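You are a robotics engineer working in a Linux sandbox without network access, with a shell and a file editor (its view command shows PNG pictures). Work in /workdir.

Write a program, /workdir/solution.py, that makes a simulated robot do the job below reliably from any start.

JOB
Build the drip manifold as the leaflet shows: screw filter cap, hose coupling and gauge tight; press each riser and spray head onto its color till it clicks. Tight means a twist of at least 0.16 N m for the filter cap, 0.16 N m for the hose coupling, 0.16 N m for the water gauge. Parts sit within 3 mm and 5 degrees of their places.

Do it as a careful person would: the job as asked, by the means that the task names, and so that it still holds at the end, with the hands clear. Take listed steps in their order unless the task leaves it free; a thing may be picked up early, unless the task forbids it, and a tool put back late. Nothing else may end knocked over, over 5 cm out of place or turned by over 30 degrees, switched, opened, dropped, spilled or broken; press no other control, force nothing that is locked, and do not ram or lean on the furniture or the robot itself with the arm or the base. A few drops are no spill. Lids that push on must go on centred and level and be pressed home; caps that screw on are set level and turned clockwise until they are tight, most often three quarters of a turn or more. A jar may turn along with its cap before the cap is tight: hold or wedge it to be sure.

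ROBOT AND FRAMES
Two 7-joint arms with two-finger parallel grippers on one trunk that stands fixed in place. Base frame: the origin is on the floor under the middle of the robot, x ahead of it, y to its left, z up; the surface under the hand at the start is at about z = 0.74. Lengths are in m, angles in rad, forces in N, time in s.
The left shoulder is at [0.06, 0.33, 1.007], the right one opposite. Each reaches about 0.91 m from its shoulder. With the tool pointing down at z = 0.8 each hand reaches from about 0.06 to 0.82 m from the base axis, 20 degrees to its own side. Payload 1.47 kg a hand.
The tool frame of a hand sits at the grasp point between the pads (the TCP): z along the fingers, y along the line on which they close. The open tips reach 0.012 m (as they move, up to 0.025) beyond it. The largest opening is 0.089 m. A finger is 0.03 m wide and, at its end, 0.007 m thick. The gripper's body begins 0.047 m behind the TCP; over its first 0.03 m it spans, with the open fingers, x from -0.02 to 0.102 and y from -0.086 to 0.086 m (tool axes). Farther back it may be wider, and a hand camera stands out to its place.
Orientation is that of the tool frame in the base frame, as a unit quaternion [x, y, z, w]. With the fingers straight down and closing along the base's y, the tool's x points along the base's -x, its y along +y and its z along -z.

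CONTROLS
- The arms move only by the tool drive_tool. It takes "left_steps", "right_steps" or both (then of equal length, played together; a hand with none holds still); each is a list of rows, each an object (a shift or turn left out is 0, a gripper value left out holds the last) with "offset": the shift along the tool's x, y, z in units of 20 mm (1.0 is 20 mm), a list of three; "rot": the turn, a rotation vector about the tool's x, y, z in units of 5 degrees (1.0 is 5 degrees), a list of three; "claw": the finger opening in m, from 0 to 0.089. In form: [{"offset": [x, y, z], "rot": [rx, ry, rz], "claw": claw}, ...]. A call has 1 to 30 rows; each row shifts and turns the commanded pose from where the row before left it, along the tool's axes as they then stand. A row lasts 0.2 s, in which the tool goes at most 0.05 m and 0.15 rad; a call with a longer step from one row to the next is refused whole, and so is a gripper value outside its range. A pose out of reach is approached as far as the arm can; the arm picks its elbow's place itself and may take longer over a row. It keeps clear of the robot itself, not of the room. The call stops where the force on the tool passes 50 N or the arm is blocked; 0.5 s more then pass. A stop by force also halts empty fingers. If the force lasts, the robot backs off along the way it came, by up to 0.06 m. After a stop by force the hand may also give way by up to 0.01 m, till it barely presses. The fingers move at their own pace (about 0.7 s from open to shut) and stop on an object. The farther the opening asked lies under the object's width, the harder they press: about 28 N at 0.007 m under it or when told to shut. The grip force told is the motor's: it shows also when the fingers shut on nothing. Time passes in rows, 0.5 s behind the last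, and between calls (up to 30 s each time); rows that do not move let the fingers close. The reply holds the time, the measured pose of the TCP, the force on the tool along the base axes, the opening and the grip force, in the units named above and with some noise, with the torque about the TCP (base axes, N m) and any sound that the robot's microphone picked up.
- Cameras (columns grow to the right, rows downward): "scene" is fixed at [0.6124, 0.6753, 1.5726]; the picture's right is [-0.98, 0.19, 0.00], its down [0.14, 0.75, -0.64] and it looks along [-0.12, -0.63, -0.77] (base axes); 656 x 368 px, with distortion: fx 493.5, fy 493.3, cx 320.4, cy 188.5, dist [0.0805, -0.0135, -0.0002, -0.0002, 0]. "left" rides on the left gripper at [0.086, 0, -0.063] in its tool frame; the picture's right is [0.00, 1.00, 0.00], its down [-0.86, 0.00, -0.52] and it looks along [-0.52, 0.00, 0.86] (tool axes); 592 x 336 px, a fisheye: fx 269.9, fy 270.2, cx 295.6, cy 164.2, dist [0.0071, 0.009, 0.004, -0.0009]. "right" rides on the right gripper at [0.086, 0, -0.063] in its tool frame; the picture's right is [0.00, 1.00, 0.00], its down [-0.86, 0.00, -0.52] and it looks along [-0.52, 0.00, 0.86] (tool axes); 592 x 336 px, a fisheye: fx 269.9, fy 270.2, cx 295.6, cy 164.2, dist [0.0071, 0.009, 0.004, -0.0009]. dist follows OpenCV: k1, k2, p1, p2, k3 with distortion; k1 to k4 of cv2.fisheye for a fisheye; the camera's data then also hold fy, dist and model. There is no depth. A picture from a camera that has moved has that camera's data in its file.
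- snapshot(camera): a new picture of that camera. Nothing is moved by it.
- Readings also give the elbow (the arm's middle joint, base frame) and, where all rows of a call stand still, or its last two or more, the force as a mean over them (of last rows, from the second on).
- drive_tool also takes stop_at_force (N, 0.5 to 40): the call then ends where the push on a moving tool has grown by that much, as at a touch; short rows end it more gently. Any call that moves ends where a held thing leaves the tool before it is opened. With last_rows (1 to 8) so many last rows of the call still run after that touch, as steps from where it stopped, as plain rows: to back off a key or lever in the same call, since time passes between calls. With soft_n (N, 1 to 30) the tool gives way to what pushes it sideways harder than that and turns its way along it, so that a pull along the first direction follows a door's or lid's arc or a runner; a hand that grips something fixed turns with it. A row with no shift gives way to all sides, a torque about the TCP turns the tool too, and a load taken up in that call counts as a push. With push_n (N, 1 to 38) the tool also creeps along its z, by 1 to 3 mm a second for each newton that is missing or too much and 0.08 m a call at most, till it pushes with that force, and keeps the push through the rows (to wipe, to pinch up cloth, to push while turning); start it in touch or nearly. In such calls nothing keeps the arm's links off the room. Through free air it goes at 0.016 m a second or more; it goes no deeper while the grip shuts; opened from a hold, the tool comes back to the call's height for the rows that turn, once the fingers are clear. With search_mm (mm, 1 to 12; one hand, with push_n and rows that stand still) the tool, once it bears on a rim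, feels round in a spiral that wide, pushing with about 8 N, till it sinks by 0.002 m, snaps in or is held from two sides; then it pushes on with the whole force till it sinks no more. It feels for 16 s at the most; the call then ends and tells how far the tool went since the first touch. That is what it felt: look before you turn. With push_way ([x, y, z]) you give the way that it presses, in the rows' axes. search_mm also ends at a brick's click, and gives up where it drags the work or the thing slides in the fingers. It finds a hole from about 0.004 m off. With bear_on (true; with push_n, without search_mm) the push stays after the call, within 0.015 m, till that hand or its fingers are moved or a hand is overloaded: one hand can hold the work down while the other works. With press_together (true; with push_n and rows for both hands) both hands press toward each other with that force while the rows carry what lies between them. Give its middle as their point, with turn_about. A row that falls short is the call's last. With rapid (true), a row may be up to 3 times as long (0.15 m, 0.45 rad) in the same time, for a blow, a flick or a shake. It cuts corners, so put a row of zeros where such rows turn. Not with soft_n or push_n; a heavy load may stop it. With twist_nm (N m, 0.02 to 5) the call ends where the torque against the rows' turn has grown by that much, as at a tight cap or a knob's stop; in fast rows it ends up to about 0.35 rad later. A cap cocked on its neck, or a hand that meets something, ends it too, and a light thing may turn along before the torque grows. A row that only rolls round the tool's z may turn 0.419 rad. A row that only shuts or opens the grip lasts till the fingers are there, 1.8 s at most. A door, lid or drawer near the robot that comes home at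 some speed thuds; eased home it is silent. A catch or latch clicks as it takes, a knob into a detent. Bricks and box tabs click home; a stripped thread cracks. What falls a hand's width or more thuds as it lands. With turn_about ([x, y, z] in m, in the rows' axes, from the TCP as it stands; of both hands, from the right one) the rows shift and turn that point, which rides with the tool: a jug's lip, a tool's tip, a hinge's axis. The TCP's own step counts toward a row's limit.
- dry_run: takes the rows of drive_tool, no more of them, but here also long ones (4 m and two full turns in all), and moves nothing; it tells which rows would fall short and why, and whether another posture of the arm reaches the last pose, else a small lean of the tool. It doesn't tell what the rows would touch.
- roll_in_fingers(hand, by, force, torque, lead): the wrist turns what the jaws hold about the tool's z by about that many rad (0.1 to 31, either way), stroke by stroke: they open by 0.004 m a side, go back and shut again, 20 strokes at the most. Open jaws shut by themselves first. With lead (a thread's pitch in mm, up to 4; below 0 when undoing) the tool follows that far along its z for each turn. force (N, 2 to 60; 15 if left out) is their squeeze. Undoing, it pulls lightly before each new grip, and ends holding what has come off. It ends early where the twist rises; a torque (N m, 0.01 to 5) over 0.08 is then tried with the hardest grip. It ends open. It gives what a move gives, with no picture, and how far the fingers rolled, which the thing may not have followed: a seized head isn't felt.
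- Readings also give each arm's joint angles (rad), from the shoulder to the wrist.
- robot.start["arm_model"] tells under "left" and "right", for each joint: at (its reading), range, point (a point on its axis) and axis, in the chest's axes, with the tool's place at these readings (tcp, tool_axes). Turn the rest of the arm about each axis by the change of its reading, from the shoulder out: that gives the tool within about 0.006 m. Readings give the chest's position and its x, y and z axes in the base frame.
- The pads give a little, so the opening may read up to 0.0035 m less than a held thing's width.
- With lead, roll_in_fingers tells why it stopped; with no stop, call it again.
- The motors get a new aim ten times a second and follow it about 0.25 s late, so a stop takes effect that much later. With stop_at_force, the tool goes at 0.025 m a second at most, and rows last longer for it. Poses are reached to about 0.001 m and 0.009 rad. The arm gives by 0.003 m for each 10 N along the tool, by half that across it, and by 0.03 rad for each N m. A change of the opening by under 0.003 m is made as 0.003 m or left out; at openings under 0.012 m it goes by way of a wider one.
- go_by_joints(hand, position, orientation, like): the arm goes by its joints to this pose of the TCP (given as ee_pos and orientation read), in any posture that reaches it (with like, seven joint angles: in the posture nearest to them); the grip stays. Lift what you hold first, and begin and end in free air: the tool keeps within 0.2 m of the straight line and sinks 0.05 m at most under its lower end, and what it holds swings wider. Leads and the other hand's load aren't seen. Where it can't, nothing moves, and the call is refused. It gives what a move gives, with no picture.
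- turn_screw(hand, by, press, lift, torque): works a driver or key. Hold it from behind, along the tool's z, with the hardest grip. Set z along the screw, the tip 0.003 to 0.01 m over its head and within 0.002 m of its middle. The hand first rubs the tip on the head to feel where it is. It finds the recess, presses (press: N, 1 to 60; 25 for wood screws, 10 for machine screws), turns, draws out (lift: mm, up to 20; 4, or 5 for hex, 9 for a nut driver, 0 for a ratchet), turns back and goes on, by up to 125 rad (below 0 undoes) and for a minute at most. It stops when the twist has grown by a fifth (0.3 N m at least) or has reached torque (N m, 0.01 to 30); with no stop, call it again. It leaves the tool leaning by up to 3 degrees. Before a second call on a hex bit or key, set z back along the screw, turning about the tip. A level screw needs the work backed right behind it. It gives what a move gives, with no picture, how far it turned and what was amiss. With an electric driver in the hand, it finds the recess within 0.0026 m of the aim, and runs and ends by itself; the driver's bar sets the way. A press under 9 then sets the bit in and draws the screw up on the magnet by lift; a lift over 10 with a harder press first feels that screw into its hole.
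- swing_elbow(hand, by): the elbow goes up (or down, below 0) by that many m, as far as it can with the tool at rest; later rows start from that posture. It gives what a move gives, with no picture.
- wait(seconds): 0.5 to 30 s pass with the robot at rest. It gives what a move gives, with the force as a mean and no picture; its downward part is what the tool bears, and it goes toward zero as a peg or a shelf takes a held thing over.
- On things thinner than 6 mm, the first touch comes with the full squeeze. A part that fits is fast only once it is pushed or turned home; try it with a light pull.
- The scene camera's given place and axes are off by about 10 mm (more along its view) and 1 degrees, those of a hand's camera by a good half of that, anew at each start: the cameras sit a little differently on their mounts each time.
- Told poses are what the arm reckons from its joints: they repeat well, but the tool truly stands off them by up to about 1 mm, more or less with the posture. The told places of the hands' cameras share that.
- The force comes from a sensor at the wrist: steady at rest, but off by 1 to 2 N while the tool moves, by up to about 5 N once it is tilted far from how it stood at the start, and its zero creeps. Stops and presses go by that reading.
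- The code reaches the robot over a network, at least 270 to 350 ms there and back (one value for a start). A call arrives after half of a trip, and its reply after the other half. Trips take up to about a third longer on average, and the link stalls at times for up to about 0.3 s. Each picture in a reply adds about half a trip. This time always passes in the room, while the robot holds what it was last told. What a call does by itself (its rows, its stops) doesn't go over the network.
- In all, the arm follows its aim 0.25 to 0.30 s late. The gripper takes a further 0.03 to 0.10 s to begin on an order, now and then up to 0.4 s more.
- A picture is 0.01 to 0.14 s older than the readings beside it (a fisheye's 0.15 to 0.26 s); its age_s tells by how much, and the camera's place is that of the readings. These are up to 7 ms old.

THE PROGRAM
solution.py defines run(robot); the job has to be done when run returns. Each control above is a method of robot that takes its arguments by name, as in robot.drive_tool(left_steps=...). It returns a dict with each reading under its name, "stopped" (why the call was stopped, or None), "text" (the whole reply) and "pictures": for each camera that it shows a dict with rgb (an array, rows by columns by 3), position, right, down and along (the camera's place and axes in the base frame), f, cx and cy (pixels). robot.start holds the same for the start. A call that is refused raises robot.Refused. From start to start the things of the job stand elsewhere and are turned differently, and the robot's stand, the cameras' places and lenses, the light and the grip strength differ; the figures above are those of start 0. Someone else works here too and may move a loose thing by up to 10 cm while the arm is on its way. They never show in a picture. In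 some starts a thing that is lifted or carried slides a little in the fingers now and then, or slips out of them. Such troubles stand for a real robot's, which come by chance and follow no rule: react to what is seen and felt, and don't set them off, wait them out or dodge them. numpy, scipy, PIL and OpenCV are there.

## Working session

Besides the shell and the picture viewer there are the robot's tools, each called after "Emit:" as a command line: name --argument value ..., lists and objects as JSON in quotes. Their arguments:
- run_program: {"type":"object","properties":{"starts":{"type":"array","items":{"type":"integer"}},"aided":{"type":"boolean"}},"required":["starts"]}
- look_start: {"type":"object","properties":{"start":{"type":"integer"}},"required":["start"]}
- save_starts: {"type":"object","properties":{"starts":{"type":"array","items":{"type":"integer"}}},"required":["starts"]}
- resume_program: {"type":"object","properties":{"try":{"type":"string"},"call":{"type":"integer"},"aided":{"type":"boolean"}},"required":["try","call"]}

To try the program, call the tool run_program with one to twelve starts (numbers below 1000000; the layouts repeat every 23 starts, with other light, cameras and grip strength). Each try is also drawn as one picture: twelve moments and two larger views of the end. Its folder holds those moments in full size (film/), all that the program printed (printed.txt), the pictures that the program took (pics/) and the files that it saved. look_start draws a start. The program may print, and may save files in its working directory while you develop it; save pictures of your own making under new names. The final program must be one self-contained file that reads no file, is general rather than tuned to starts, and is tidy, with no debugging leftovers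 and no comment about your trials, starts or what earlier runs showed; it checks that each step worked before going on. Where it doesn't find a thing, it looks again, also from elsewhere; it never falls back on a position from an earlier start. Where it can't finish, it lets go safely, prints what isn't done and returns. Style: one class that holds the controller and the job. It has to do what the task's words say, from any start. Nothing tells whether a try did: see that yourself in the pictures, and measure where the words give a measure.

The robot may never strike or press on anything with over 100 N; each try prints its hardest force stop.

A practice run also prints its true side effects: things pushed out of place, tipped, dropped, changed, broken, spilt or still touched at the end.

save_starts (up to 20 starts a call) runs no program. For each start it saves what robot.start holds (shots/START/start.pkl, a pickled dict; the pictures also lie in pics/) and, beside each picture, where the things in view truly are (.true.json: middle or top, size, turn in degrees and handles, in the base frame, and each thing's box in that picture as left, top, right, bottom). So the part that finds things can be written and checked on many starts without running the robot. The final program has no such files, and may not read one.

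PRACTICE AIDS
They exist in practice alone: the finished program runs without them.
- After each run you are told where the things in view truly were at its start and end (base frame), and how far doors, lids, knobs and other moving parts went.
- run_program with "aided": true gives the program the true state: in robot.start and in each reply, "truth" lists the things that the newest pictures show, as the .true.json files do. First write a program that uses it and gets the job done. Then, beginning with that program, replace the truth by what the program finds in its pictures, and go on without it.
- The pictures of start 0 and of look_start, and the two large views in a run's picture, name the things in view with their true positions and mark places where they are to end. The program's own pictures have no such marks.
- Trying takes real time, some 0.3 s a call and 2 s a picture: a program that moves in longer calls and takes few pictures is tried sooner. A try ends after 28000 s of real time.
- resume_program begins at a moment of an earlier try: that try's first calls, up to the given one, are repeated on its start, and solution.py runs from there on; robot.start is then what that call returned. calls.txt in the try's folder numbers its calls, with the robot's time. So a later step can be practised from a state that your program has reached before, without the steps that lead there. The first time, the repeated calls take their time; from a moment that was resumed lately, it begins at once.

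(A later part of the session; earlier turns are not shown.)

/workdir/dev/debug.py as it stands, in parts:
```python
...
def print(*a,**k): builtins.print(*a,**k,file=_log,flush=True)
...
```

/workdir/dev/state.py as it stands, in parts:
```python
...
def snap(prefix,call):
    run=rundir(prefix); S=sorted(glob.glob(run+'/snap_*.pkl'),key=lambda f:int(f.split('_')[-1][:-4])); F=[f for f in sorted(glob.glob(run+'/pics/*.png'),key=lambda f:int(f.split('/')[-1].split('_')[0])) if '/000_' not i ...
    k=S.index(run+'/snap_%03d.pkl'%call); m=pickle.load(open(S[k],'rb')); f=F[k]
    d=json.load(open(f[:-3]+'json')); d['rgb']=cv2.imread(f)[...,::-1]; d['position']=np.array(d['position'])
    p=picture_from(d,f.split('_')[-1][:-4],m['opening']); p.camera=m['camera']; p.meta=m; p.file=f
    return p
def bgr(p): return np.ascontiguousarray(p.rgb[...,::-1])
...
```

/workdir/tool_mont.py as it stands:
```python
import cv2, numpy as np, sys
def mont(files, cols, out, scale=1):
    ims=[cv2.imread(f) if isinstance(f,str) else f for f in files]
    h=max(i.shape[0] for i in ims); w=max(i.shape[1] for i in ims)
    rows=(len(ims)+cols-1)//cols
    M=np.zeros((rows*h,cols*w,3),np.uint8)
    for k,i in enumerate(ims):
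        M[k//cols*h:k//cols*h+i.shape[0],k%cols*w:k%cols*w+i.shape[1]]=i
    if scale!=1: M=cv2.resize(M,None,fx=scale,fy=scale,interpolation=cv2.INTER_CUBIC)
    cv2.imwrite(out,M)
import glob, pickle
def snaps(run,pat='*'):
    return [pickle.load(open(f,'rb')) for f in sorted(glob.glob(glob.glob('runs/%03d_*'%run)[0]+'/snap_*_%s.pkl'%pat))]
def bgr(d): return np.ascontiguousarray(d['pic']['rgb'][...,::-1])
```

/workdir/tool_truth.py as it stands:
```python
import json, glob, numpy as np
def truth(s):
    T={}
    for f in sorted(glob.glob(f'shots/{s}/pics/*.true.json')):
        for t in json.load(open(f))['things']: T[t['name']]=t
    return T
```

```bash
cd /workdir && cat src/c_vision.py src/d_finding.py
```

```text
# ---------------------------------------------------------------- pictures and colours

WOOD = np.array([1.2, 1.0, 0.76])
# Mean and spread of warmth, of greenness and of lightness; how greenness goes with warmth.
PAINTS = {
    'unknown': (0, 60, 0, 40, 0.5, 3, 0),
    'wood': (14, 1.8, 0.6, 0.7, 1.05, 0.28, -0.05),
    'pale wood': (11, 2.5, 0.8, 1, 1.42, 0.08, 0),
    'board': (21, 3, -1.5, 0.9, 0.8, 0.3, 0),
    'orange': (33, 9, -5.7, 1.3, 1.05, 0.22, -0.21),
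    'red': (37, 8, -17, 2, 0.65, 0.35, -0.39),
    'brass': (32, 8, 4.2, 2.3, 0.55, 0.45, 0),
    'yellow': (32, 8, 9.2, 1.8, 1.05, 0.3, 0.11),
    'green': (-1, 4.5, 17, 5, 0.5, 0.4, -0.4),
    'blue': (-25, 9, -5.3, 1.3, 0.65, 0.38, 0.07),
    'black': (4, 8, -0.3, 1, -0.05, 0.45, 0),
    'slate': (0, 3.5, 0, 0.8, 0.3, 0.4, 0),
    'grey': (-0.5, 3, 0, 0.7, 0.8, 0.35, 0),
    'dial': (-3, 3, 0, 0.8, 1.1, 0.45, 0),
    'white': (-0.5, 2, 0.1, 0.6, 1.5, 0.17, 0),
}
# Pairs of paints that light and shadow turn into each other.
BLENDS = {'dark': ('black', 'slate'), 'gold': ('yellow', 'brass'), 'rust': ('orange', 'red')}
PAINT_NUMBER = {name: k for k, name in enumerate([*PAINTS, *BLENDS])}
PAINT_TABLE = np.array(list(PAINTS.values()), np.float32).T


def paint_fits(colours):
    """For each evened colour, how well it passes for each paint, from 0 to 1."""
    red, green, blue = np.moveaxis(colours, -1, 0)[..., None]
    total = red + green + blue + 0.25
    warmth = 100 * (red - blue) / total - PAINT_TABLE[0]
    greenness = 100 * (green - (red + blue) / 2) / total - PAINT_TABLE[2] - PAINT_TABLE[6] * warmth
    lightness = np.log(total + 0.05) - PAINT_TABLE[4]
    spreads = PAINT_TABLE[1:6:2]
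    off = (warmth / spreads[0]) ** 2 + (greenness / spreads[1]) ** 2 + (lightness / spreads[2]) ** 2
    likely = np.exp(-6 * np.log1p(off / 9)) / spreads.prod(0)
    fits = np.minimum(3 * likely / likely.max(-1, keepdims=True), 1)
    fits[..., 0] = 0
    pairs = [[PAINT_NUMBER[name] for name in pair] for pair in BLENDS.values()]
    return np.concatenate([fits, fits[..., pairs].max(-1)], -1)


def picture_from(data, hand, opening):
    """A picture with its lens, the told pose of its camera, and gains that even out the light."""
    rgb = np.ascontiguousarray(data['rgb'])
    pixels = rgb[::4, ::4].reshape(-1, 3).astype(float)
    ratios = pixels / (pixels[:, 1:2] + 1)
    wood = pixels[(np.abs(ratios - WOOD) < 0.12).all(1) & (pixels[:, 1] > 70) & (pixels[:, 0] < 252)]
    if len(wood) < 100:
        wood = 180 * WOOD[None]
    gains = WOOD / np.median(wood / wood[:, 1:2], 0) / np.percentile(wood[:, 1], 60)
    turn = Rotation.from_matrix(np.transpose([data['right'], data['down'], data['along']]))
    told = pose(1000 * (data['position'] - TABLE), turn.as_rotvec())
    tool = told @ inverse(CAMERA)
    return Record(rgb=rgb, gains=gains.astype(np.float32), hand=hand, told=told, camera=told, tool=tool,
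                  fingers=moved(finger_shape(opening), tool), bend=[float(k) for k in data['dist']],
                  focal=np.array([data['f'], data['fy']]), middle=np.array([data['cx'], data['cy']]))


def bending(picture, angle):
    square, (a, b, c, d) = angle * angle, picture.bend
    return 1 + square * (a + square * (b + square * (c + square * d)))


def project(picture, points):
    """Where points, given in the camera's axes, fall in a fisheye picture."""
    off = np.hypot(points[..., 0], points[..., 1]) + 1e-9
    angle = np.minimum(np.arctan2(off, points[..., 2]), 1.5)
    return points[..., :2] * (angle * bending(picture, angle) / off)[..., None] * picture.focal + picture.middle


def rays_through(picture, pixels):
    """The directions, in the camera's axes, that these pixels look along."""
    flat = (pixels - picture.middle) / picture.focal
    angle = bent = length(flat)
    for _ in range(3):
        angle = bent / bending(picture, angle)
    return np.concatenate([unit(flat) * np.sin(angle)[..., None], np.cos(angle)[..., None]], -1)


def in_view(picture, pixels, border=2):
    size = np.array(picture.rgb.shape[1::-1])
    inside = ((pixels > border) & (pixels < size - 1 - border)).all(-1)
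    return inside & (length(pixels - picture.middle) < 295 - border)


def colours_at(picture, pixels):
    """The evened colours at a two-dimensional array of pixel positions."""
    return cv2.remap(picture.rgb, pixels.astype(np.float32), None, cv2.INTER_LINEAR) * picture.gains


def finger_shape(opening):
    inner, tip, shape = opening / 2, fingertip(opening), []
    for at in about(Z, (0, 180)):
        shape += [box((-16, inner + 0.7, tip - 12), (16, inner + 9, tip + 1.5), at=at),
                  box((-16, inner + 0.7, tip - 45), (16, inner + 17, tip - 8), at=at),
                  box((-17, inner - 8, -80), (17, inner + 40, tip - 38), at=at)]
    return shape


# ---------------------------------------------------------------- matching shapes with pictures

def hits_on(piece, start, ways):
    """How far rays go, in the piece's own axes, till they meet each of its faces."""
    if piece.profile is None:
        walls = (piece.bounds[:, None] - start) / ways
        near, far = walls.min(0).max(1), walls.max(0).min(1)
        return np.where((near < far) & (near > 0), near, np.inf)[:, None]
    (low, radius), (rise, swell) = piece.profile[:-1].T, (piece.profile[1:] - piece.profile[:-1]).T
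    rise = np.where(rise == 0, 0.02, rise)
    width, growth = radius + swell / rise * (start[2] - low), swell / rise * ways[:, 2:]
    a = ways[:, :1] ** 2 + ways[:, 1:2] ** 2 - growth ** 2
    b = ways[:, :2] @ start[:2, None] - width * growth
    gap = b ** 2 - a * (start[:2] @ start[:2] - width ** 2)
    root = np.sqrt(np.maximum(gap, 0))
    both = np.array([-b - root, -b + root]) / a
    share = (start[2] + both * ways[:, 2:] - low) / rise
    return np.where((gap > 0) & (share >= 0) & (share <= 1) & (both > 0), both, np.inf).min(0)


def cast(shape, eye, ways):
    """For rays from the eye, the distance to the nearest face of the shape, and its paint."""
    nearest, paint = np.full(len(ways), np.inf), np.zeros(len(ways), int)
    middles = np.array([piece.pose[:3] @ piece.middle for piece in shape]) - eye
    room = length(middles) ** 2 - np.array([piece.size for piece in shape]) ** 2
    passing = middles @ ways.T > np.where(room > 0, np.sqrt(np.abs(room)), -np.inf)[:, None]
    for k in np.flatnonzero(passing.any(1)):
        piece, rays = shape[k], np.flatnonzero(passing[k])
        turn = piece.pose[:3, :3]
        hits = hits_on(piece, (eye - place_of(piece.pose)) @ turn, ways[rays] @ turn + 1e-12)
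        distance, faces = hits.min(1), np.array([PAINT_NUMBER[name] for name in piece.paints])[hits.argmin(1)]
        closer = distance < nearest[rays]
        nearest[rays[closer]], paint[rays[closer]] = distance[closer], faces[closer]
    return nearest, paint


def free_sight(picture, ways, in_the_way):
    """How far the camera sees along these directions of its own, past the fingers and other things."""
    return cast([*picture.fingers, *in_the_way], place_of(picture.camera), ways @ picture.camera[:3, :3].T)[0]


def edges_of(piece, eye):
    """Points and directions along every line of the piece that may show as an edge."""
    if piece.profile is None:
        corners = grid(*piece.bounds.T)
        lines = [(corners[k], corners[k + bit]) for k in range(8) for bit in (1, 2, 4) if not k & bit]
        points, ways, spacing = [], [], 12
    else:
        x, y, height = apply(inverse(piece.pose), eye[None])[0]
        facing, away = np.arctan2(y, x), np.hypot(x, y) + 1e-9
        lines, points, ways, spacing = [], [], [], 2.5
        for level, radius in piece.profile[piece.profile[:, 1] > 0]:
            angles = np.linspace(0, 2 * np.pi, int(min(2.4 * radius + 4, 44)), endpoint=False)
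            out = np.stack([np.cos(angles), np.sin(angles), 0 * angles], 1)
            points.append(radius * out + level * Z)
            ways.append(out[:, [1, 0, 2]] * (-1, 1, 0))
        for (low, radius), (high, top) in zip(piece.profile, piece.profile[1:]):
            cosine = (radius + (top - radius) / (high - low + 1e-9) * (height - low)) / away
            if high > low and abs(cosine) < 1:
                for angle in facing + np.arccos(cosine) * np.array([-1, 1]):
                    out = np.array([np.cos(angle), np.sin(angle), 0])
                    lines.append((radius * out + low * Z, top * out + high * Z))
    for begin, end in lines:
        count = int(min(length(end - begin) / spacing + 0.5, 20))
        points.append(begin + (np.arange(count)[:, None] + 0.5) / max(count, 1) * (end - begin))
        ways.append(np.repeat([end - begin], count, 0))
    return apply(piece.pose, np.vstack(points)), np.vstack(ways) @ piece.pose[:3, :3].T


def outline(shape, seen_at, picture, in_the_way=(), border=6):
    """The edges between paints that a shape shows when it stands at this pose before the camera."""
    eye = place_of(inverse(seen_at))
    points, ways = map(np.vstack, zip(*(edges_of(piece, eye) for piece in shape)))
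    pixels = project(picture, apply(seen_at, points))
    keep = in_view(picture, pixels, border)
    points, ways, pixels = points[keep], ways[keep], pixels[keep]
    aside = 0.3 * unit(np.cross(ways, points - eye))
    depths, paints = (np.reshape(answer, (2, -1)) for answer in cast(
        shape, eye, unit(np.vstack([points - aside, points + aside]) - eye)))
    distance = length(points - eye)
    keep = (paints[0] != paints[1]) & (np.abs(depths.min(0) - distance) < 4)
    keep[keep] = free_sight(picture, unit(apply(seen_at, points[keep])), in_the_way) > distance[keep]
    points, pixels, paints = points[keep], pixels[keep], paints[:, keep]
    along = unit(project(picture, apply(seen_at, points + 0.3 * unit(ways[keep]))) - pixels)
    normals = along[:, ::-1] * (1, -1)
    beside = project(picture, apply(seen_at, points + aside[keep])) - pixels
    normals *= np.sign((normals * beside).sum(1))[:, None]
    change = np.subtract(*np.eye(len(PAINT_NUMBER))[paints[::-1]]) / np.maximum((paints > 0).sum(0), 1)[:, None]
    return Record(points=points, pixels=pixels, normals=normals, change=change)


def search_edges(picture, edges, reach):
    """How far along its normal each edge is found, and how well the colours there bear it out."""
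    steps = np.arange(-2 * reach - 3, 2 * reach + 4) / 2
    colours = colours_at(picture, edges.pixels[:, None] + steps[:, None] * edges.normals[:, None])
    side = np.einsum('nms,ns->nm', paint_fits(colours), edges.change)
    support = np.maximum(side[:, 6:] - side[:, :-6], 0)
    slope = length(colours[:, 2:] - colours[:, :-2])
    best = (support * slope[:, 2:-2] * np.exp(-(steps[3:-3] / reach) ** 2)).argmax(1)
    rows = np.arange(len(best))
    before, peak, after = (slope[rows, best + k] for k in (1, 2, 3))
    fine = np.clip((after - before) / np.maximum(2 * peak - before - after, 1e-3) / 4, -0.5, 0.5)
    return steps[best + 3] + fine, support[rows, best]


def align(shape, pictures, seen_at, spread, reaches=(4, 2, 2), in_the_way=()):
    """Fit numbers, expected within the spread round zero, so that the shape matches the pictures.

    seen_at(numbers, picture) is the shape's pose before that picture's camera. Returns the numbers
    and a score from 0 to 1: the share of the shape's edges that the pictures show in place.
    """
    spread = np.asarray(spread, float)
    numbers, score = np.zeros(len(spread)), 0.0
    for reach in reaches:
        effects, misses, weights = [], [], []
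        for picture in pictures:
            poses = seen_at(numbers + np.vstack([0 * spread, 0.01 * np.diag(spread)]), picture)
            edges = outline(shape, poses[0], picture, in_the_way, reach + 2)
            if len(edges.points) >= 8:
                shifts = project(picture, apply(poses[1:], edges.points)) - edges.pixels
                effects.append(100 * (shifts * edges.normals).sum(2).T)
                miss, weight = search_edges(picture, edges, reach)
                misses.append(miss)
                weights.append(weight)
        if not effects:
            return numbers, 0.0
        effect, miss, weight = map(np.concatenate, (effects, misses, weights))
        left = miss
        for scale in np.geomspace(reach, max(reach / 5, 0.5), 5):
            trust = effect.T * weight / (1 + (left / scale) ** 2)
            step = np.linalg.solve(trust @ effect + np.eye(len(spread)), trust @ miss - numbers / spread)
            left = miss - effect @ step
        numbers = numbers + step * spread
        score = (weight * np.exp(-(left / 1.5) ** 2)).sum() / (len(weight) + 5)
    return numbers, score


def patch(piece, at, picture, in_the_way):
    """For pixels round the piece: their colours, the paints due there, which hit it and which are hidden."""
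    seen_at = inverse(picture.camera) @ at
    corners = project(picture, apply(seen_at, convex_bits(piece).reshape(-1, 3)))
    low, high = corners.min(0), corners.max(0)
    border, step = 0.25 * (high - low).min(), max(1, np.sqrt(np.prod(high - low) / 700))
    pixels = grid(*(np.arange(a - border, b + border, step) for a, b in zip(low, high)))
    pixels = np.vstack([pixels[in_view(picture, pixels)], picture.middle])
    ways = rays_through(picture, pixels)
    distance, paints = cast(moved([piece], seen_at), np.zeros(3), ways)
    hidden = free_sight(picture, ways, in_the_way) < distance
    return colours_at(picture, pixels[None])[0], paints, np.isfinite(distance), hidden


def likeness(piece, paint, at, pictures, in_the_way=()):
    """From 0 to 1, how well the piece at this pose covers the patch of its paint in the pictures."""
    shared, either = 0.0, 5.0
    for picture in pictures:
        colours, paints, hit, hidden = patch(piece, at, picture, in_the_way)
        fits = paint_fits(colours)
        shared += fits[np.arange(len(paints)), paints][~hidden].sum()
        either += (np.where(hit, paints > 0, fits[:, PAINT_NUMBER[paint]])[~hidden].sum()
                   + 0.25 * (paints[hidden] > 0).sum())
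    return shared / either


def shade_match(piece, at, pictures, in_the_way=()):
    """From -1 to 1, how well the dark places in the pictures go with the piece's dark faces."""
    pairs = [np.zeros((2, 1))]
    for picture in pictures:
        colours, paints, hit, hidden = patch(piece, at, picture, in_the_way)
        pair = np.array([paints != PAINT_NUMBER['dark'], np.log(colours.sum(1) + 0.1)])[:, hit & ~hidden]
        if pair.size:
            pairs.append(pair - pair.mean(1, keepdims=True))
    due, seen = np.hstack(pairs)
    return due @ seen / np.sqrt((due @ due + 1) * (seen @ seen + 1e-3))


# ---------------------------------------------------------------- finding things on the table

SPOT = 2 * CELL
SPOTS = grid(*(corner + SPOT * np.arange(size // 2) for corner, size in zip(MAP_CORNER, MAP_SIZE)), (0,))
SPOTS = SPOTS.reshape(MAP_SIZE[0] // 2, MAP_SIZE[1] // 2, 3)


def best_of(scored):
    return max(scored, key=lambda entry: entry[0])


def read_paints(picture, in_the_way=()):
    """Note at half size how the picture fits each paint, and how far its view is free."""
    pixels = np.dstack(np.meshgrid(*(np.arange(0, size, 2) for size in picture.rgb.shape[1::-1])))
    ways = rays_through(picture, pixels[::2, ::2])
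    depth = np.minimum(free_sight(picture, ways.reshape(-1, 3), in_the_way), 9000).reshape(ways.shape[:2])
    depth = cv2.resize(cv2.erode(np.float32(depth), None), pixels.shape[1::-1], interpolation=cv2.INTER_NEAREST)
    picture.depth = depth * in_view(picture, pixels)
    fits = paint_fits(picture.rgb[::2, ::2] * picture.gains)
    picture.fits = np.ascontiguousarray(np.moveaxis(np.uint8(255 * fits), -1, 0))


def sightings(picture, level, paint):
    """For the spots of a level plane: how well each shows the paint, and how well it is seen."""
    points = np.float32(apply(inverse(picture.camera), SPOTS + level * Z))
    pixels, distance = np.float32(project(picture, points) / 2), length(points)
    seen = cv2.remap(picture.depth, pixels, None, cv2.INTER_NEAREST) > distance
    fit = cv2.remap(picture.fits[PAINT_NUMBER[paint]], pixels, None, cv2.INTER_LINEAR) / 255
    return fit * seen, seen * np.minimum(300 / distance, 1) ** 2


def votes(pictures, level, paint):
    """How well the pictures agree that the paint lies at each spot of a level plane."""
    total, weight = 0, 0.2
    for picture in pictures:
        fit, seen = sightings(picture, level, paint)
        total, weight = total + fit * seen, weight + seen
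    return total / weight


def blurred(values, by):
    return cv2.GaussianBlur(np.float32(values), None, by / SPOT)


def best_match(marks, yaws):
    """The pose on the table at which marks, each a map and a place on the thing, add up highest."""
    found = []
    for turned in about(Z, yaws):
        match = sum(np.roll(values, np.rint(-turned[:2, :2] @ place / SPOT).astype(int), (0, 1))
                    for values, place in marks)
        found.append((match.max(), pose(SPOTS.reshape(-1, 3)[match.argmax()]) @ turned))
    return best_of(found)[1]


def rough_manifold(pictures):
    """The manifold by its coloured tags and rings."""
    marks = [(blurred(votes(pictures, level, colour), 5), (x, y))
             for colour, x in SOCKETS.items() for level, y in ((18, -32), (60, 0))]
    board = blurred(votes(pictures, 18, 'board'), 5) / 4
    marks += [(board, place) for place in grid((-160, -50, 60, 160), (32,))]
    return best_match(marks, np.arange(0, 360, 3))


def calibrate(pictures, manifold, reaches):
    """Fit the manifold's pose together with the way each camera sits on its hand."""
    def placed(numbers):
        return manifold @ pose(numbers[..., :3], numbers[..., 3:4] * Z)

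    def mount(numbers, hand):
        own = numbers[..., 4 + 6 * HANDS.index(hand):]
        return pose(own[..., :3], own[..., 3:6])

    numbers, score = align(
        MANIFOLD, pictures, lambda n, picture: inverse(picture.camera @ mount(n, picture.hand)) @ placed(n),
        [8, 8, 0.1, 0.04] + 2 * [3, 3, 4, 0.008, 0.008, 0.008], reaches)
    return placed(numbers), {hand: mount(numbers, hand) for hand in HANDS}, score


def leaflets(pictures, manifold):
    """The shapes of the sheets of paper that lean back behind the line of the manifold."""
    bare = sum(fit * (seen > 0.2) for fit, seen in (sightings(p, 0, 'wood') for p in pictures)) > 0.8
    spots = apply(inverse(manifold), SPOTS)
    paper = ~bare & (blurred(votes(pictures, 0, 'white'), 6) > 0.25) & (np.abs(spots[..., 1] - 95) < 50)
    paper = cv2.morphologyEx(np.uint8(paper), cv2.MORPH_OPEN, np.ones((3, 3))) > 0
    count, labels = cv2.connectedComponents(cv2.dilate(np.uint8(paper), np.ones((9, 9))))
    shape = []
    for sheet in (spots[paper & (labels == k)] for k in range(1, count)):
        (left, front, _), right = np.percentile(sheet, 0.5, axis=0) - SPOT, sheet[:, 0].max() + SPOT
        before = (left < spots[..., 0]) & (spots[..., 0] < right) & (np.abs(spots[..., 1] - front + 60) < 60)
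        if len(sheet) * SPOT ** 2 > 3000 and bare[before].mean() > 0.15:
            at = manifold @ pose(front * Y)
            shape += [box((left, 0, 0), (right, 3, 300), at=at @ about(X, -27)),
                      box((left, 135, 0), (right, 200, 268), at=at)]
    return shape


def refit(shape, at, pictures, in_the_way, turn=0.03):
    """The score and pose of a shape that stands on the table near this pose."""
    def placed(numbers):
        return at @ pose(numbers[..., :3], numbers[..., 3:] * Z)

    numbers, score = align(shape, pictures, lambda n, picture: inverse(picture.camera) @ placed(n),
                           (4, 4, 0.03, turn), (8, 4, 2, 2), in_the_way)
    return score, placed(numbers)


def blocks(pictures, parts, in_the_way):
    """The shapes of the gauge's block, a pale square with a hole, and of the one that holds the risers."""
    pale = votes(pictures, 17, 'pale wood')
    marks = [(pale, place[::way]) for place in grid((-18, -8, 8, 18), (-18, 18)) for way in (1, -1)]
    marks += [(-pale, place[::way]) for place in grid((-12, 12), (-33, 33)) for way in (1, -1)]
    square = best_match(marks + [(-4 * pale, (0, 0))], np.arange(0, 90, 10))
    near = nearest_views(pictures, place_of(square) + 20 * Z, in_the_way)
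    shape = moved([GAUGE_BLOCK], best_of(refit([GAUGE_BLOCK], square @ about(Z, yaw), near, in_the_way, 0.2)
                                         for yaw in (0, 30, 60))[1])
    feet = [place_of(part.at) * (1, 1, 0) for part in parts
            if part.at is not None and 'riser' in part.name and part.at[2, 2] > 0.9]
    if len(feet) > 1:
        apart, one, other = best_of((length(other - one), one, other) for one in feet for other in feet)
        row = pose(one, np.arctan2(*(other - one)[1::-1]) * Z)
        shape.append(box((-24, -24, 0), (apart + 24, 24, 19), at=row))
    return shape


def table_and_clutter(pictures, known):
    """Where the table is, and a height map of the things on it that are not known."""
    bare = cv2.medianBlur(np.uint8(votes(pictures, 0, 'wood') > 0.3), 3)
    _, labels, figures, _ = cv2.connectedComponentsWithStats(1 - bare)
    small = (figures[:, cv2.CC_STAT_AREA] * SPOT ** 2 < 30000)[labels] & (bare == 0)
    explained = cv2.dilate(np.uint8(heights_of(known)[::2, ::2] > 0), np.ones((9, 9))) > 0
    return (bare > 0) | small, np.kron(np.int16(55) * (small & ~explained), np.ones((2, 2), np.int16))


def free_places(table, maps, room, near):
    """Some places on the table, close to a point, that have this much room round them."""
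    free = cv2.distanceTransform(np.uint8(table & (maps[0][::2, ::2] == 0)), cv2.DIST_L2, 5) * SPOT
    cost = np.where(free > 0.6 * room, length(SPOTS - near) + 15 * np.maximum(room - free, 0), np.inf)
    places = []
    while len(places) < 7 and np.isfinite(cost.min()):
        places.append(SPOTS.reshape(-1, 3)[cost.argmin()])
        cost[length(SPOTS - places[-1]) < 60] = np.inf
    return np.reshape(places, (-1, 3))


def sees(picture, place, in_the_way):
    point = apply(inverse(picture.camera), place[None])
    return (in_view(picture, project(picture, point), 12)
            & (free_sight(picture, unit(point), in_the_way) > length(point)))[0]


def nearest_views(pictures, place, in_the_way):
    """The three pictures that show the place from closest by."""
    showing = [picture for picture in pictures if sees(picture, place, in_the_way)]
    return sorted(showing, key=lambda picture: length(place_of(picture.camera) - place))[:3]


def settle(part, at, pictures, in_the_way, reaches=(5, 3, 2), spread=4.0):
    """Shift and turn the part on the table till it matches the pictures; its score and pose."""
    middle = apply(at, part.spot * Z[None])[0]
    close = any(length(place_of(picture.camera) - middle) < 200 for picture in pictures)
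    piece = part.piece if close else part.from_afar

    def placed(numbers):
        return pose(middle + numbers[..., :3], numbers[..., 3:] * Z) @ pose(-middle) @ at

    numbers, score = align([piece], pictures, lambda n, picture: inverse(picture.camera) @ placed(n),
                           (spread, spread, 1e-3, 0.4), reaches, in_the_way)
    at = placed(numbers)
    score = np.sqrt(score * likeness(piece, part.paint, at, pictures, in_the_way))
    if part.shading:
        score *= 0.88 + 0.25 * shade_match(part.shading, at, pictures, in_the_way)
    stands_oddly = abs(at[2, 2]) > 0.9 and abs(part.rests[0][2, 2]) < 0.9
    return score * (0.88 if stands_oddly else 1), at


def confirm(part, at, picture, in_the_way):
    """The best score and pose of the part near this pose, also the other way round or in another rest."""
    score, at = settle(part, at, [picture], in_the_way, (10, 5, 3, 2))
    tries = [(score + 0.02, at)]
    if part.shading:
        under = pose(middle_of(part, at) * (1, 1, 0) + floor_under(part, at) * Z)
        for rest in part.rests:
            for yaw in np.arange(0, 360, 45 if abs(rest[2, 2]) < 0.9 else 360):
                tries.append(settle(part, under @ about(Z, yaw) @ rest, [picture], in_the_way, (6, 3, 2)))
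    return best_of(tries)


def search(part, pictures, in_the_way, allowed, floor=0):
    """The best score and pose of the part on this floor, among the allowed spots where its paint shows."""
    found = [(0.0, None)]
    for rest in raised(part.rests, floor):
        level = apply(rest, part.spot * Z[None])[0, 2]
        patch = votes(pictures, level, part.paint)
        peaks = (blurred(patch, 0.5 * part.radius) - 0.8 * blurred(patch, 1.5 * part.radius)) * allowed
        tops = np.flatnonzero((peaks == cv2.dilate(peaks, np.ones((7, 7)))) & (peaks > max(0.08, 0.4 * peaks.max())))
        for top in sorted(tops, key=lambda k: -peaks.flat[k])[:5]:
            spot = SPOTS.reshape(-1, 3)[top]
            near = nearest_views(pictures, spot + level * Z, in_the_way)
            yaws = np.arange(0, 360, 45 if abs(rest[2, 2]) < 0.9 else 360)
            tries = [settle(part, at, near[:1], in_the_way, (5, 3)) for at in pose(spot) @ about(Z, yaws) @ rest]
            for score, at in sorted(tries, key=lambda entry: -entry[0])[:3]:
                if score > 0.2:
                    found.append(settle(part, at, near, in_the_way, (3, 2, 2)))
    return best_of(found)


def refit_hold(part, hold, picture, ways):
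    """The score and hold of the part between the fingers, which may have turned a little and gone about these ways."""
    middle = apply(hold, np.mean(part.span) * Z[None])[0]

    def held(numbers):
        return pose(middle + numbers[..., 1:] @ ways, numbers[..., :1] * Y) @ pose(-middle) @ hold

    numbers, score = align([part.piece], [picture], lambda n, _: inverse(picture.camera) @ picture.tool @ held(n),
                           (0.015, 1, 1, 1), (8, 4, 2, 2))
    hold = held(numbers)
    return np.sqrt(score * likeness(part.piece, part.paint, picture.tool @ hold, [picture])), hold
```

```bash
cd /workdir && ./lg 025_start12 190 210; ls runs/025_start12/ runs/025_start12/pics | head -80 | tr '\n' ' '; cat dev/state.py
```

```text
190 l 1 t 363.7 [626.9 188.6 89.7] F [0.1 -0.4 0.1] w 29.9
191 l 1 t 364.7 [626.9 188.6 89.6] F [0. 0.4 0.2] w 29.9
192 l 1 t 365.8 [626.9 188.7 89.6] F [-0.1 0. 0.2] w 29.9
193 l 1 t 367.0 [626.9 188.7 89.7] F [0.2 0.1 0.2] w 39.2
194 l 4 t 368.6 [627.2 188.4 134.4] F [0. 0.2 -0.2] w 39.2
== water gauge loose call 194 t 368.6 cpu 13
 pick left width 42 11 slant 0 direct True clutter True z [-0. -0. -1.] [1.07 0.1 -0.42 2.3 0.06 0.75 -1.62]
196 l 11 t 372.3 [414.6 59.2 108.7] F [0.2 0.2 0.1] w 39.2 q [0.97 0.1 -0.32 2.3 0.04 0.75 -1.6] 
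197 l 1 t 373.5 [414.6 59.3 108.8] F [0.1 0.3 0.] w 53.3
198 TRUE man [623. 39.] -92.0 TRUE part [467. 27. 19.] 83.0 180
 confirm 0.04 [407.62 59.53 18.95] moved [-6.39 0.53 -0.] axis [0. 0. 1.] 1.0
 search water gauge 0.48 (array([675.89, -69.55, 18.95]), array([0., 0., 1.]))
 search water gauge 0.49 (array([633.49, -60.49, 36.95]), array([0., 0., 1.]))
Setback: the water gauge is not where it was.
== water gauge lost call 198 t 373.5 cpu 14
200 l 11 t 377.6 [411.3 63.2 230.3] F [-0.3 0.1 -0.3] w 53.3 q [0.97 -0.22 -0.33 2.29 -0. 0.89 -0.41] 
201 TRUE man [623. 39.] -92.0 TRUE part [467. 27. 19.] 83.0 180
 search water gauge 0.59 (array([467.15, 26.68, 18.95]), array([0., 0., 1.]))
== water gauge loose call 201 t 377.6 cpu 14
 pick left width 42 11 slant 0 direct True clutter True z [0. -0. -1.] [0.64 0.27 0. 2.05 -0. 0.81 -0.05]
203 l 5 t 380.6 [466.6 26.6 109.5] F [0. 0.2 0.1] w 53.3
204 TRUE man [623. 39.] -92.0 TRUE part [467. 27. 19.] 83.0 180
 confirm 0.31 [471.62 21.38 18.95] moved [4.47 -5.3 -0.] axis [0. 0. 1.] 1.0
 search water gauge 0.00 None
 search water gauge 0.23 (array([605.09, 73.9 , 36.95]), array([0., 0., 1.]))
Setback: the water gauge is not where it was.
== water gauge lost call 204 t 380.6 cpu 15
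206 l 11 t 384.6 [463.8 24.2 231.] F [0. 0.2 0.] w 53.3 q [1.1 0.08 -0.4 1.96 -0.15 1.05 1.3] 
207 TRUE man [623. 39.] -92.0 TRUE part [467. 27. 19.] 83.0 180
 search water gauge 0.50 (array([470.62, 31.01, 18.95]), array([0., 0., 1.]))
 search water gauge 0.29 (array([603.29, 26.38, 36.95]), array([0., 0., 1.]))
209 l 16 t 389.7 [465.9 31.9 230.1] F [-0.1 0.2 -0.3] w 53.3 q [0.92 0.03 -0.34 2.04 0.15 0.96 -0.8] 
210 TRUE man [623. 39.] -92.0 TRUE part [467. 27. 19.] 83.0 180
 search water gauge 0.52 (array([698.96, -127.42, 18.95]), array([0., 0., 1.]))
 search water gauge 0.47 (array([677.2 , 200.46, 36.95]), array([0., 0., 1.]))
runs/025_start12/: calls.txt film film.png log.txt maps.pkl pics printed.txt snap_005.pkl snap_008.pkl snap_011.pkl snap_014.pkl snap_017.pkl snap_020.pkl snap_023.pkl snap_028.pkl snap_031.pkl snap_034.pkl snap_037.pkl snap_040.pkl snap_043.pkl snap_046.pkl snap_052.pkl snap_054.pkl snap_057.pkl snap_061.pkl snap_063.pkl snap_070.pkl snap_074.pkl snap_076.pkl snap_079.pkl snap_083.pkl snap_085.pkl snap_089.pkl snap_093.pkl snap_102.pkl snap_140.pkl snap_142.pkl snap_145.pkl snap_149.pkl snap_151.pkl snap_160.pkl snap_198.pkl snap_201.pkl snap_204.pkl snap_207.pkl snap_210.pkl snap_215.pkl snap_220.pkl snap_223.pkl snap_228.pkl snap_233.pkl snap_238.pkl snap_243.pkl snap_246.pkl snap_249.pkl snap_252.pkl snap_255.pkl snap_258.pkl snap_261.pkl snap_266.pkl snap_269.pkl snap_272.pkl snap_277.pkl snap_280.pkl snap_283.pkl snap_286.pkl snap_289.pkl snap_292.pkl snap_295.pkl snap_300.pkl snap_303.pkl snap_306.pkl snap_311.pkl snap_314.pkl snap_317.pkl snap_320.pkl snap_323.pkl snap_326.pkl snap_329.pkl # offline Assembler from a saved state: A=load('021_start0',call=None)
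import glob,json,pickle,time,os
exec(open('core.py').read())
from tool_mont import mont
from tool_truth import truth
np.set_printoptions(linewidth=200,suppress=True,precision=2)
def rundir(p): return sorted(glob.glob('runs/'+p+'*'),key=len)[0]
class Fake:
    def __init__(s,start): s.start=start; s.Refused=KeyError
def load(prefix,call=None):
    run=rundir(prefix); s=int(run.split('start')[1])%23
    A=Assembler(Fake(pickle.load(open(f'shots/{s}/start.pkl','rb'))))
    f=sorted(glob.glob(run+'/state_*.pkl'),key=lambda f:int(f.split('_')[-1][:-4]))[-1] if call is None else run+'/state_%03d.pkl'%call
    vars(A).update(pickle.load(open(f,'rb'))); t,c=pickle.load(open(run+'/maps.pkl','rb'))
    for old,new in zip(A.parts,kit()): vars(old).update({k:v for k,v in vars(new).items() if k not in('state','at')})
    A.table=np.unpackbits(t)[:SPOTS[...,0].size].reshape(SPOTS.shape[:2])>0; A.clutter=np.int16(55)*np.unpackbits(c).reshape(MAP_SIZE)
    A.P={p.name:p for p in A.parts}
    return A
def topmap(A,centre=None,r=None,k=1):
    h=heights_of(A.things()); im=np.full(h.shape+(3,),60,np.uint8)
    im[np.kron(A.table,np.ones((2,2)))>0]=(150,180,200); im[A.clutter>0]=(200,120,200)
    c=cv2.applyColorMap(np.uint8(np.clip(h*2,0,255)),cv2.COLORMAP_JET); im[h>0]=c[h>0]
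    if centre is not None:
        i,j=cells_of(np.array(centre,float)); r=int(r/2); im=im[max(i-r,0):i+r,max(j-r,0):j+r]
    return cv2.resize(np.ascontiguousarray(im[::-1,::-1]),None,fx=k,fy=k,interpolation=cv2.INTER_NEAREST)
def snap(prefix,call):
    run=rundir(prefix); S=sorted(glob.glob(run+'/snap_*.pkl'),key=lambda f:int(f.split('_')[-1][:-4])); F=[f for f in sorted(glob.glob(run+'/pics/*.png'),key=lambda f:int(f.split('/')[-1].split('_')[0])) if '/000_' not in f and 'scene' not in f]
    k=S.index(run+'/snap_%03d.pkl'%call); m=pickle.load(open(S[k],'rb')); f=F[k]
    d=json.load(open(f[:-3]+'json')); d['rgb']=cv2.imread(f)[...,::-1]; d['position']=np.array(d['position'])
    p=picture_from(d,f.split('_')[-1][:-4],m['opening']); p.camera=m['camera']; p.meta=m; p.file=f
    return p
def bgr(p): return np.ascontiguousarray(p.rgb[...,::-1])
def draw(picture,shape,at,k=4,roi=None,in_the_way=(),size=None):
    e=outline(shape,inverse(picture.camera)@at,picture,in_the_way)
    im=np.clip(picture.rgb*picture.gains*175,0,255).astype(np.uint8)[...,::-1]
    if not len(e.points): return np.zeros((size or 50,size or 50,3),np.uint8)
    lo=e.pixels.min(0)-8; hi=e.pixels.max(0)+8
    if roi is not None: c=project(picture,apply(inverse(picture.camera)@at,np.array([roi[0]],float)))[0]; lo=c-roi[1]; hi=c+roi[1]
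    if size: c=(lo+hi)/2; r=(hi-lo).max()/2; lo=c-r; hi=c+r; k=size/(2*r)
    out=cv2.warpAffine(np.ascontiguousarray(im),np.array([[k,0,-k*lo[0]],[0,k,-k*lo[1]]]),tuple(int(round(v)) for v in (hi-lo)*k),flags=cv2.INTER_CUBIC)
    miss,w=search_edges(picture,e,2)
    for u,ww in zip(e.pixels,w): cv2.circle(out,tuple(int(round(v*8)) for v in (u-lo)*k),9,(255,255,255) if ww>.4 else (255,0,255),-1,cv2.LINE_AA,3)
    return out
def survey_pics(prefix):
    run=rundir(prefix); first=min(int(f.split('_')[-1][:-4]) for f in glob.glob(run+'/state_*.pkl')); A=load(prefix,first)
    P=[snap(prefix,c) for c in sorted(int(f.split('_')[-1][:-4]) for f in glob.glob(run+'/snap_*.pkl')) if c<=first]
    for p in P: p.camera=p.told@A.mounts[p.hand]
    return A,P
def tpose(t): return pose((*(1000*np.array(t['centre'][:2])),0))@about(Z,t['yaw'])
```

```bash
cd /workdir && cat > v/a.py <<'E'
exec(open('dev/state.py').read())
ims=[bgr(snap('025_start12',c)) for c in (198,201,204,207)]
cv2.imwrite('v/a.png',np.vstack([np.hstack(ims[:2]),np.hstack(ims[2:])]))
E
./py v/a.py
```

```text
(no output)
```

View /workdir/v/a.png

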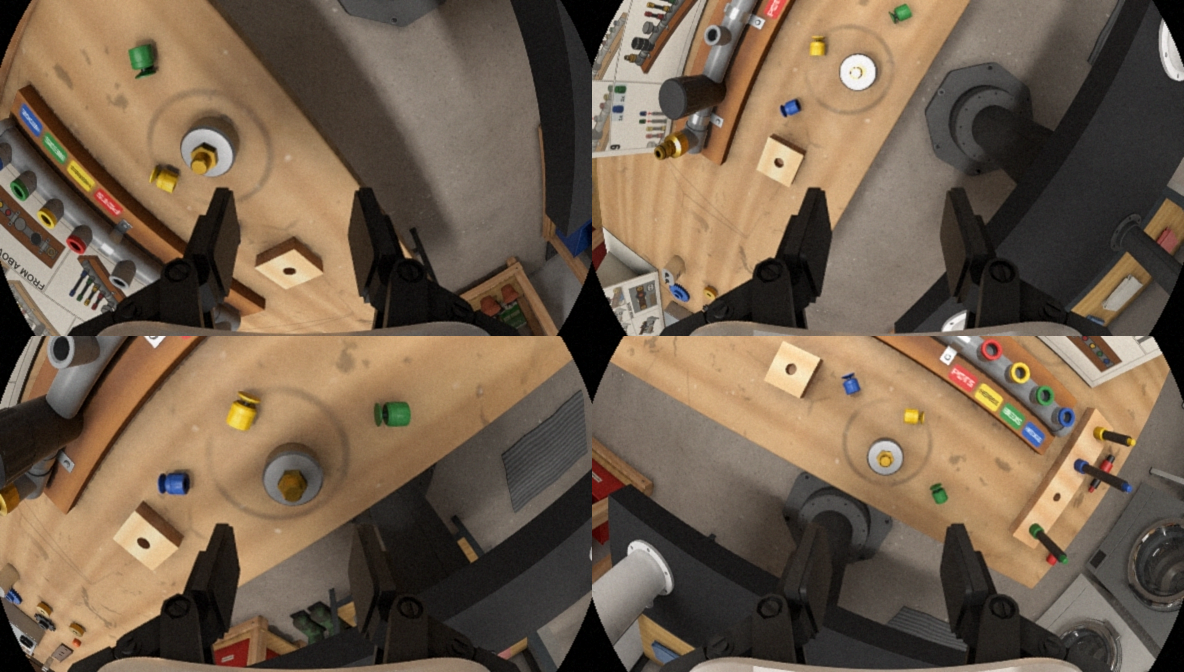

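```bash
cd /workdir && cat > v/a.py <<'E'
exec(open('dev/state.py').read())
for s in range(23):
    T=truth(s)
    T=T if isinstance(T,dict) else {t['name']:t for t in T}
    print(s,[(n.split()[-1] if 'head' not in n else 'h',T[n]['tilt']) for n in T if n in('water gauge','filter cap','filter screen','hose coupling')])
run='runs/025_start12'
ims=[bgr(snap('025_start12',c)) for c in (14,17,140,160)]
cv2.imwrite('v/a.png',np.vstack([np.hstack(ims[:2]),np.hstack(ims[2:])]))
E
./py v/a.py
```

```text
0 [('screen', 0), ('cap', 0), ('coupling', 104), ('gauge', 0)]
1 [('screen', 0), ('cap', 0), ('coupling', 104), ('gauge', 0)]
2 [('screen', 0), ('cap', 0), ('coupling', 104), ('gauge', 0)]
3 [('screen', 0), ('cap', 0), ('coupling', 104), ('gauge', 0)]
4 [('screen', 0), ('cap', 0), ('coupling', 104), ('gauge', 0)]
5 [('screen', 0), ('cap', 0), ('coupling', 104), ('gauge', 0)]
6 [('screen', 0), ('cap', 0), ('coupling', 104), ('gauge', 0)]
7 [('screen', 0), ('cap', 0), ('coupling', 104), ('gauge', 0)]
8 [('screen', 0), ('cap', 0), ('coupling', 104), ('gauge', 0)]
9 [('screen', 0), ('cap', 0), ('coupling', 104), ('gauge', 0)]
10 [('screen', 0), ('cap', 0), ('coupling', 104), ('gauge', 0)]
11 [('screen', 0), ('cap', 0), ('coupling', 104), ('gauge', 0)]
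12 [('screen', 0), ('cap', 0), ('coupling', 104), ('gauge', 0)]
13 [('screen', 0), ('cap', 0), ('coupling', 104), ('gauge', 0)]
14 [('screen', 0), ('cap', 0), ('coupling', 104), ('gauge', 0)]
15 [('screen', 0), ('cap', 0), ('coupling', 104), ('gauge', 0)]
16 [('screen', 0), ('cap', 0), ('coupling', 104), ('gauge', 0)]
17 [('screen', 0), ('cap', 0), ('coupling', 104), ('gauge', 0)]
18 [('screen', 0), ('cap', 0), ('coupling', 104), ('gauge', 0)]
19 [('screen', 0), ('cap', 0), ('coupling', 104), ('gauge', 0)]
20 [('screen', 0), ('cap', 0), ('coupling', 104), ('gauge', 0)]
21 [('screen', 0), ('cap', 0), ('coupling', 104), ('gauge', 0)]
22 [('screen', 0), ('cap', 0), ('coupling', 104), ('gauge', 0)]
```

View /workdir/v/a.png

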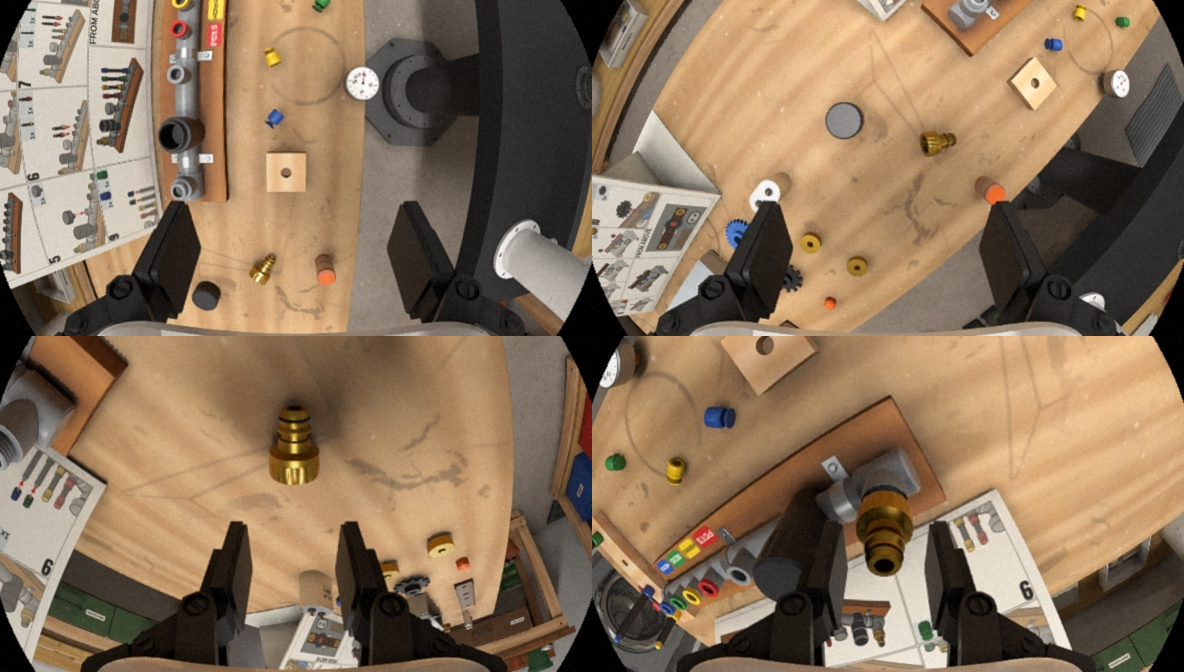

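```bash
cd /workdir && for r in runs/02[1-5]_*; do echo "$r: $(grep -h '^Setback' $r/log.txt | sed 's/Setback: //' | uniq | head -6 | tr '\n' '|')"; done; for r in runs/02[1-5]_*; do grep -h "confirm" $r/log.txt | awk -v r=$r '{ if ($2<0.5) print r, $0 }' | head -3 | cut -c1-160; done; ls runs/025_start12/film
```

```text
runs/021_start0: there is no room to grasp the yellow spray head.|
runs/021_start1: there is no room to grasp the red riser.|
runs/021_start2: the filter screen is not where it was.|the water gauge slipped from the fingers.|
runs/021_start3: the yellow spray head is not where it was.|there is no room to grasp the yellow spray head.|
runs/022_start46: the water gauge slipped from the fingers.|the red spray head has not clicked.|the yellow spray head does not go onto its port.|
runs/022_start47: the yellow riser slipped from the fingers.|the yellow riser is nowhere to be seen.|
runs/022_start50: the red spray head is not where it was.|the red spray head slipped from the fingers.|the red spray head is nowhere to be seen.|the right hand has no clear way.|
runs/022_start51: the red spray head has not clicked.|the red spray head is not on its port.|the red spray head is not where it was.|the red spray head is nowhere to be seen.|
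runs/022_start52: the red spray head is not where it was.|the yellow spray head does not go onto its port.|the yellow spray head slipped from the fingers.|the yellow spray head is nowhere to be seen.|
runs/022_start53: 
runs/023_start52: 
runs/024_start52: 
runs/025_start10: the red spray head has not clicked.|
runs/025_start11: 
runs/025_start12: the water gauge is not where it was.|there is no room to grasp the water gauge.|the water gauge is not where it was.|the water gauge is nowhere to be seen.|the water gauge is not where it was.|the water gauge is nowhere to be seen.|
runs/025_start14: 
runs/025_start8: 
runs/025_start9: the green spray head does not go onto its port.|
runs/021_start0       confirm 0.47 [606.51  36.6   23.  ] moved [0.47 0.09 0.  ] axis [0. 0. 1.] 1.0
runs/021_start2       confirm 0.02 [600.8  496.35  23.  ] moved [-0.33  1.03  0.  ] axis [0. 0. 1.] 1.0
runs/021_start3       confirm 0.46 [410.3  149.55  18.95] moved [ 0.05 -0.33  0.  ] axis [0. 0. 1.] 1.0
runs/021_start3       confirm 0.01 [ 481.64 -135.75    8.3 ] moved [-5.49 -1.41  0.  ] axis [-1.    0.05  0.  ] -0.539
runs/022_start47       confirm 0.49 [502.58  85.18  18.95] moved [-0.11  1.34  0.  ] axis [0. 0. 1.] 1.0
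runs/022_start50       confirm 0.02 [ 587.18 -267.16    8.3 ] moved [ 0.04 -0.1   0.  ] axis [-0.32  0.95  0.  ] 1.0
runs/022_start51       confirm 0.02 [184.44 448.68   8.3 ] moved [-0.02 -0.01  0.  ] axis [ 0.25 -0.97  0.  ] 1.0
runs/022_start52       confirm 0.04 [467.48 -20.87   8.3 ] moved [-4.28 -0.91  0.  ] axis [-0.62 -0.78  0.  ] 0.956
runs/025_start11       confirm 0.49 [841.37 364.15  23.  ] moved [-2.12  0.   -0.  ] axis [0. 0. 1.] 1.0
runs/025_start12       confirm 0.04 [407.62  59.53  18.95] moved [-6.39  0.53 -0.  ] axis [0. 0. 1.] 1.0
runs/025_start12       confirm 0.31 [471.62  21.38  18.95] moved [ 4.47 -5.3  -0.  ] axis [0. 0. 1.] 1.0
runs/025_start12       confirm 0.26 [643.75 515.8   18.95] moved [-0.91 -1.42  0.  ] axis [0. 0. 1.] 1.0
runs/025_start8       confirm 0.47 [ 447.6  -119.73   18.95] moved [0.21 0.53 0.  ] axis [0. 0. 1.] 1.0
00_0s.png
01_42s.png
02_71s.png
03_108s.png
04_137s.png
05_201s.png
06_263s.png
07_367s.png
08_461s.png
09_632s.png
10_741s.png
11_857s.png
```

View /workdir/runs/025_start12/film.png

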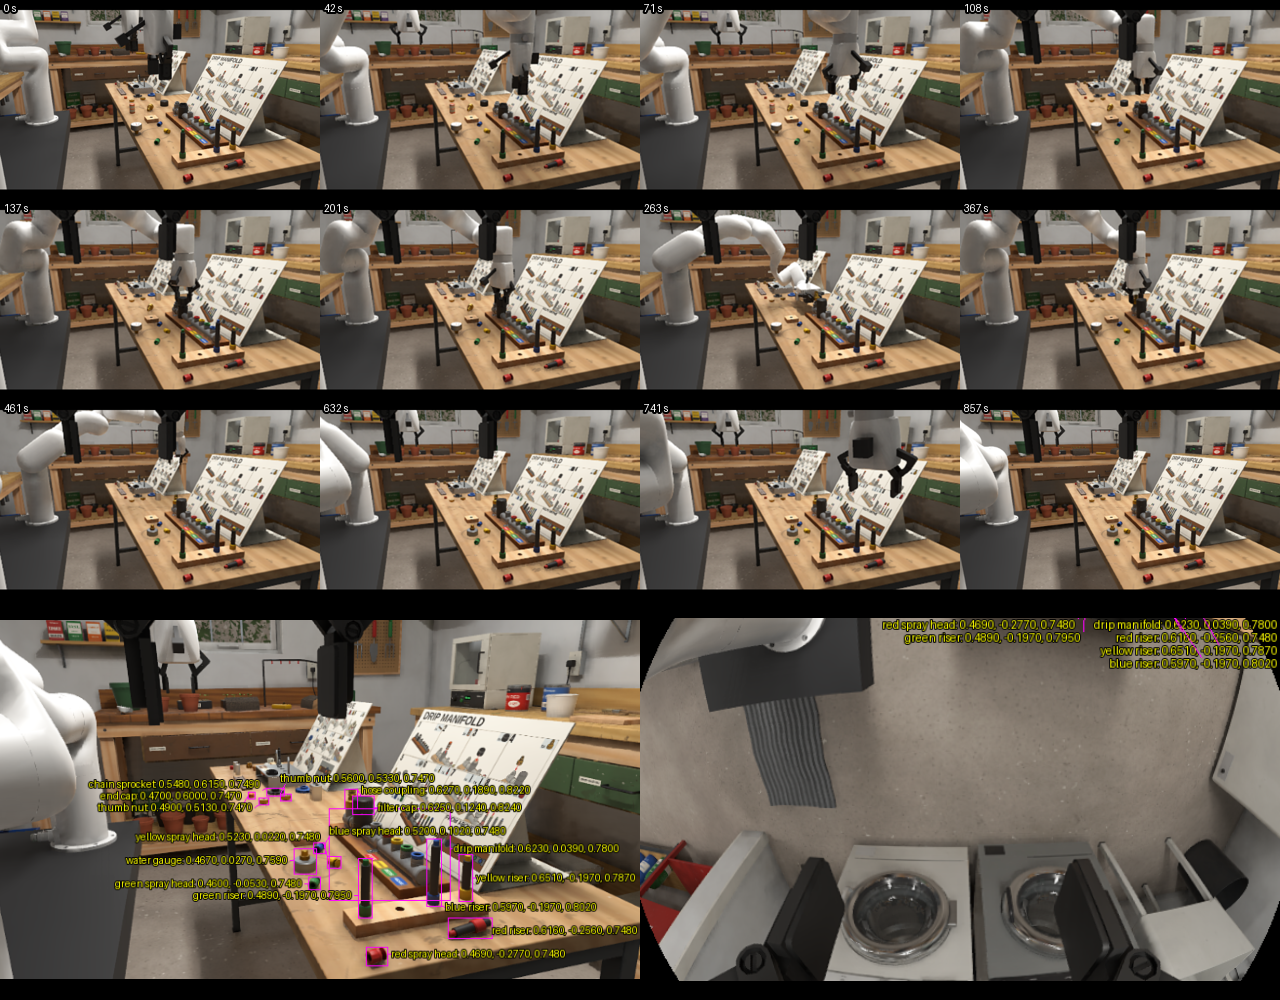

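```bash
cd /workdir; grep -n "^==\|^Setback" runs/025_start10/log.txt | grep -A6 "red spray head loose" | head -8 | cut -c1-100;  grep -n "^==\|^Setback" runs/025_start9/log.txt | grep "green spray\|Setb" | cut -c1-100
```

```text
458:== red spray head loose call 379 t 695.9 cpu 19
471:== red spray head held call 389 t 713.1 cpu 20
490:== red spray head set call 401 t 736.8 cpu 21
517:Setback: the red spray head has not clicked.
518:== red spray head set call 427 t 774.9 cpu 21
535:== yellow spray head loose call 442 t 795.9 cpu 21
548:== yellow spray head held call 452 t 810.9 cpu 22
597:== green spray head loose call 499 t 952.8 cpu 24
610:== green spray head held call 509 t 969.8 cpu 25
617:== green spray head loose call 515 t 983.5 cpu 26
630:== green spray head held call 526 t 1004.7 cpu 27
694:Setback: the green spray head does not go onto its port.
695:== green spray head held call 563 t 1064.2 cpu 28
702:== green spray head loose call 569 t 1078.2 cpu 30
714:== green spray head held call 578 t 1090.5 cpu 30
730:== green spray head set call 588 t 1108.8 cpu 30
```

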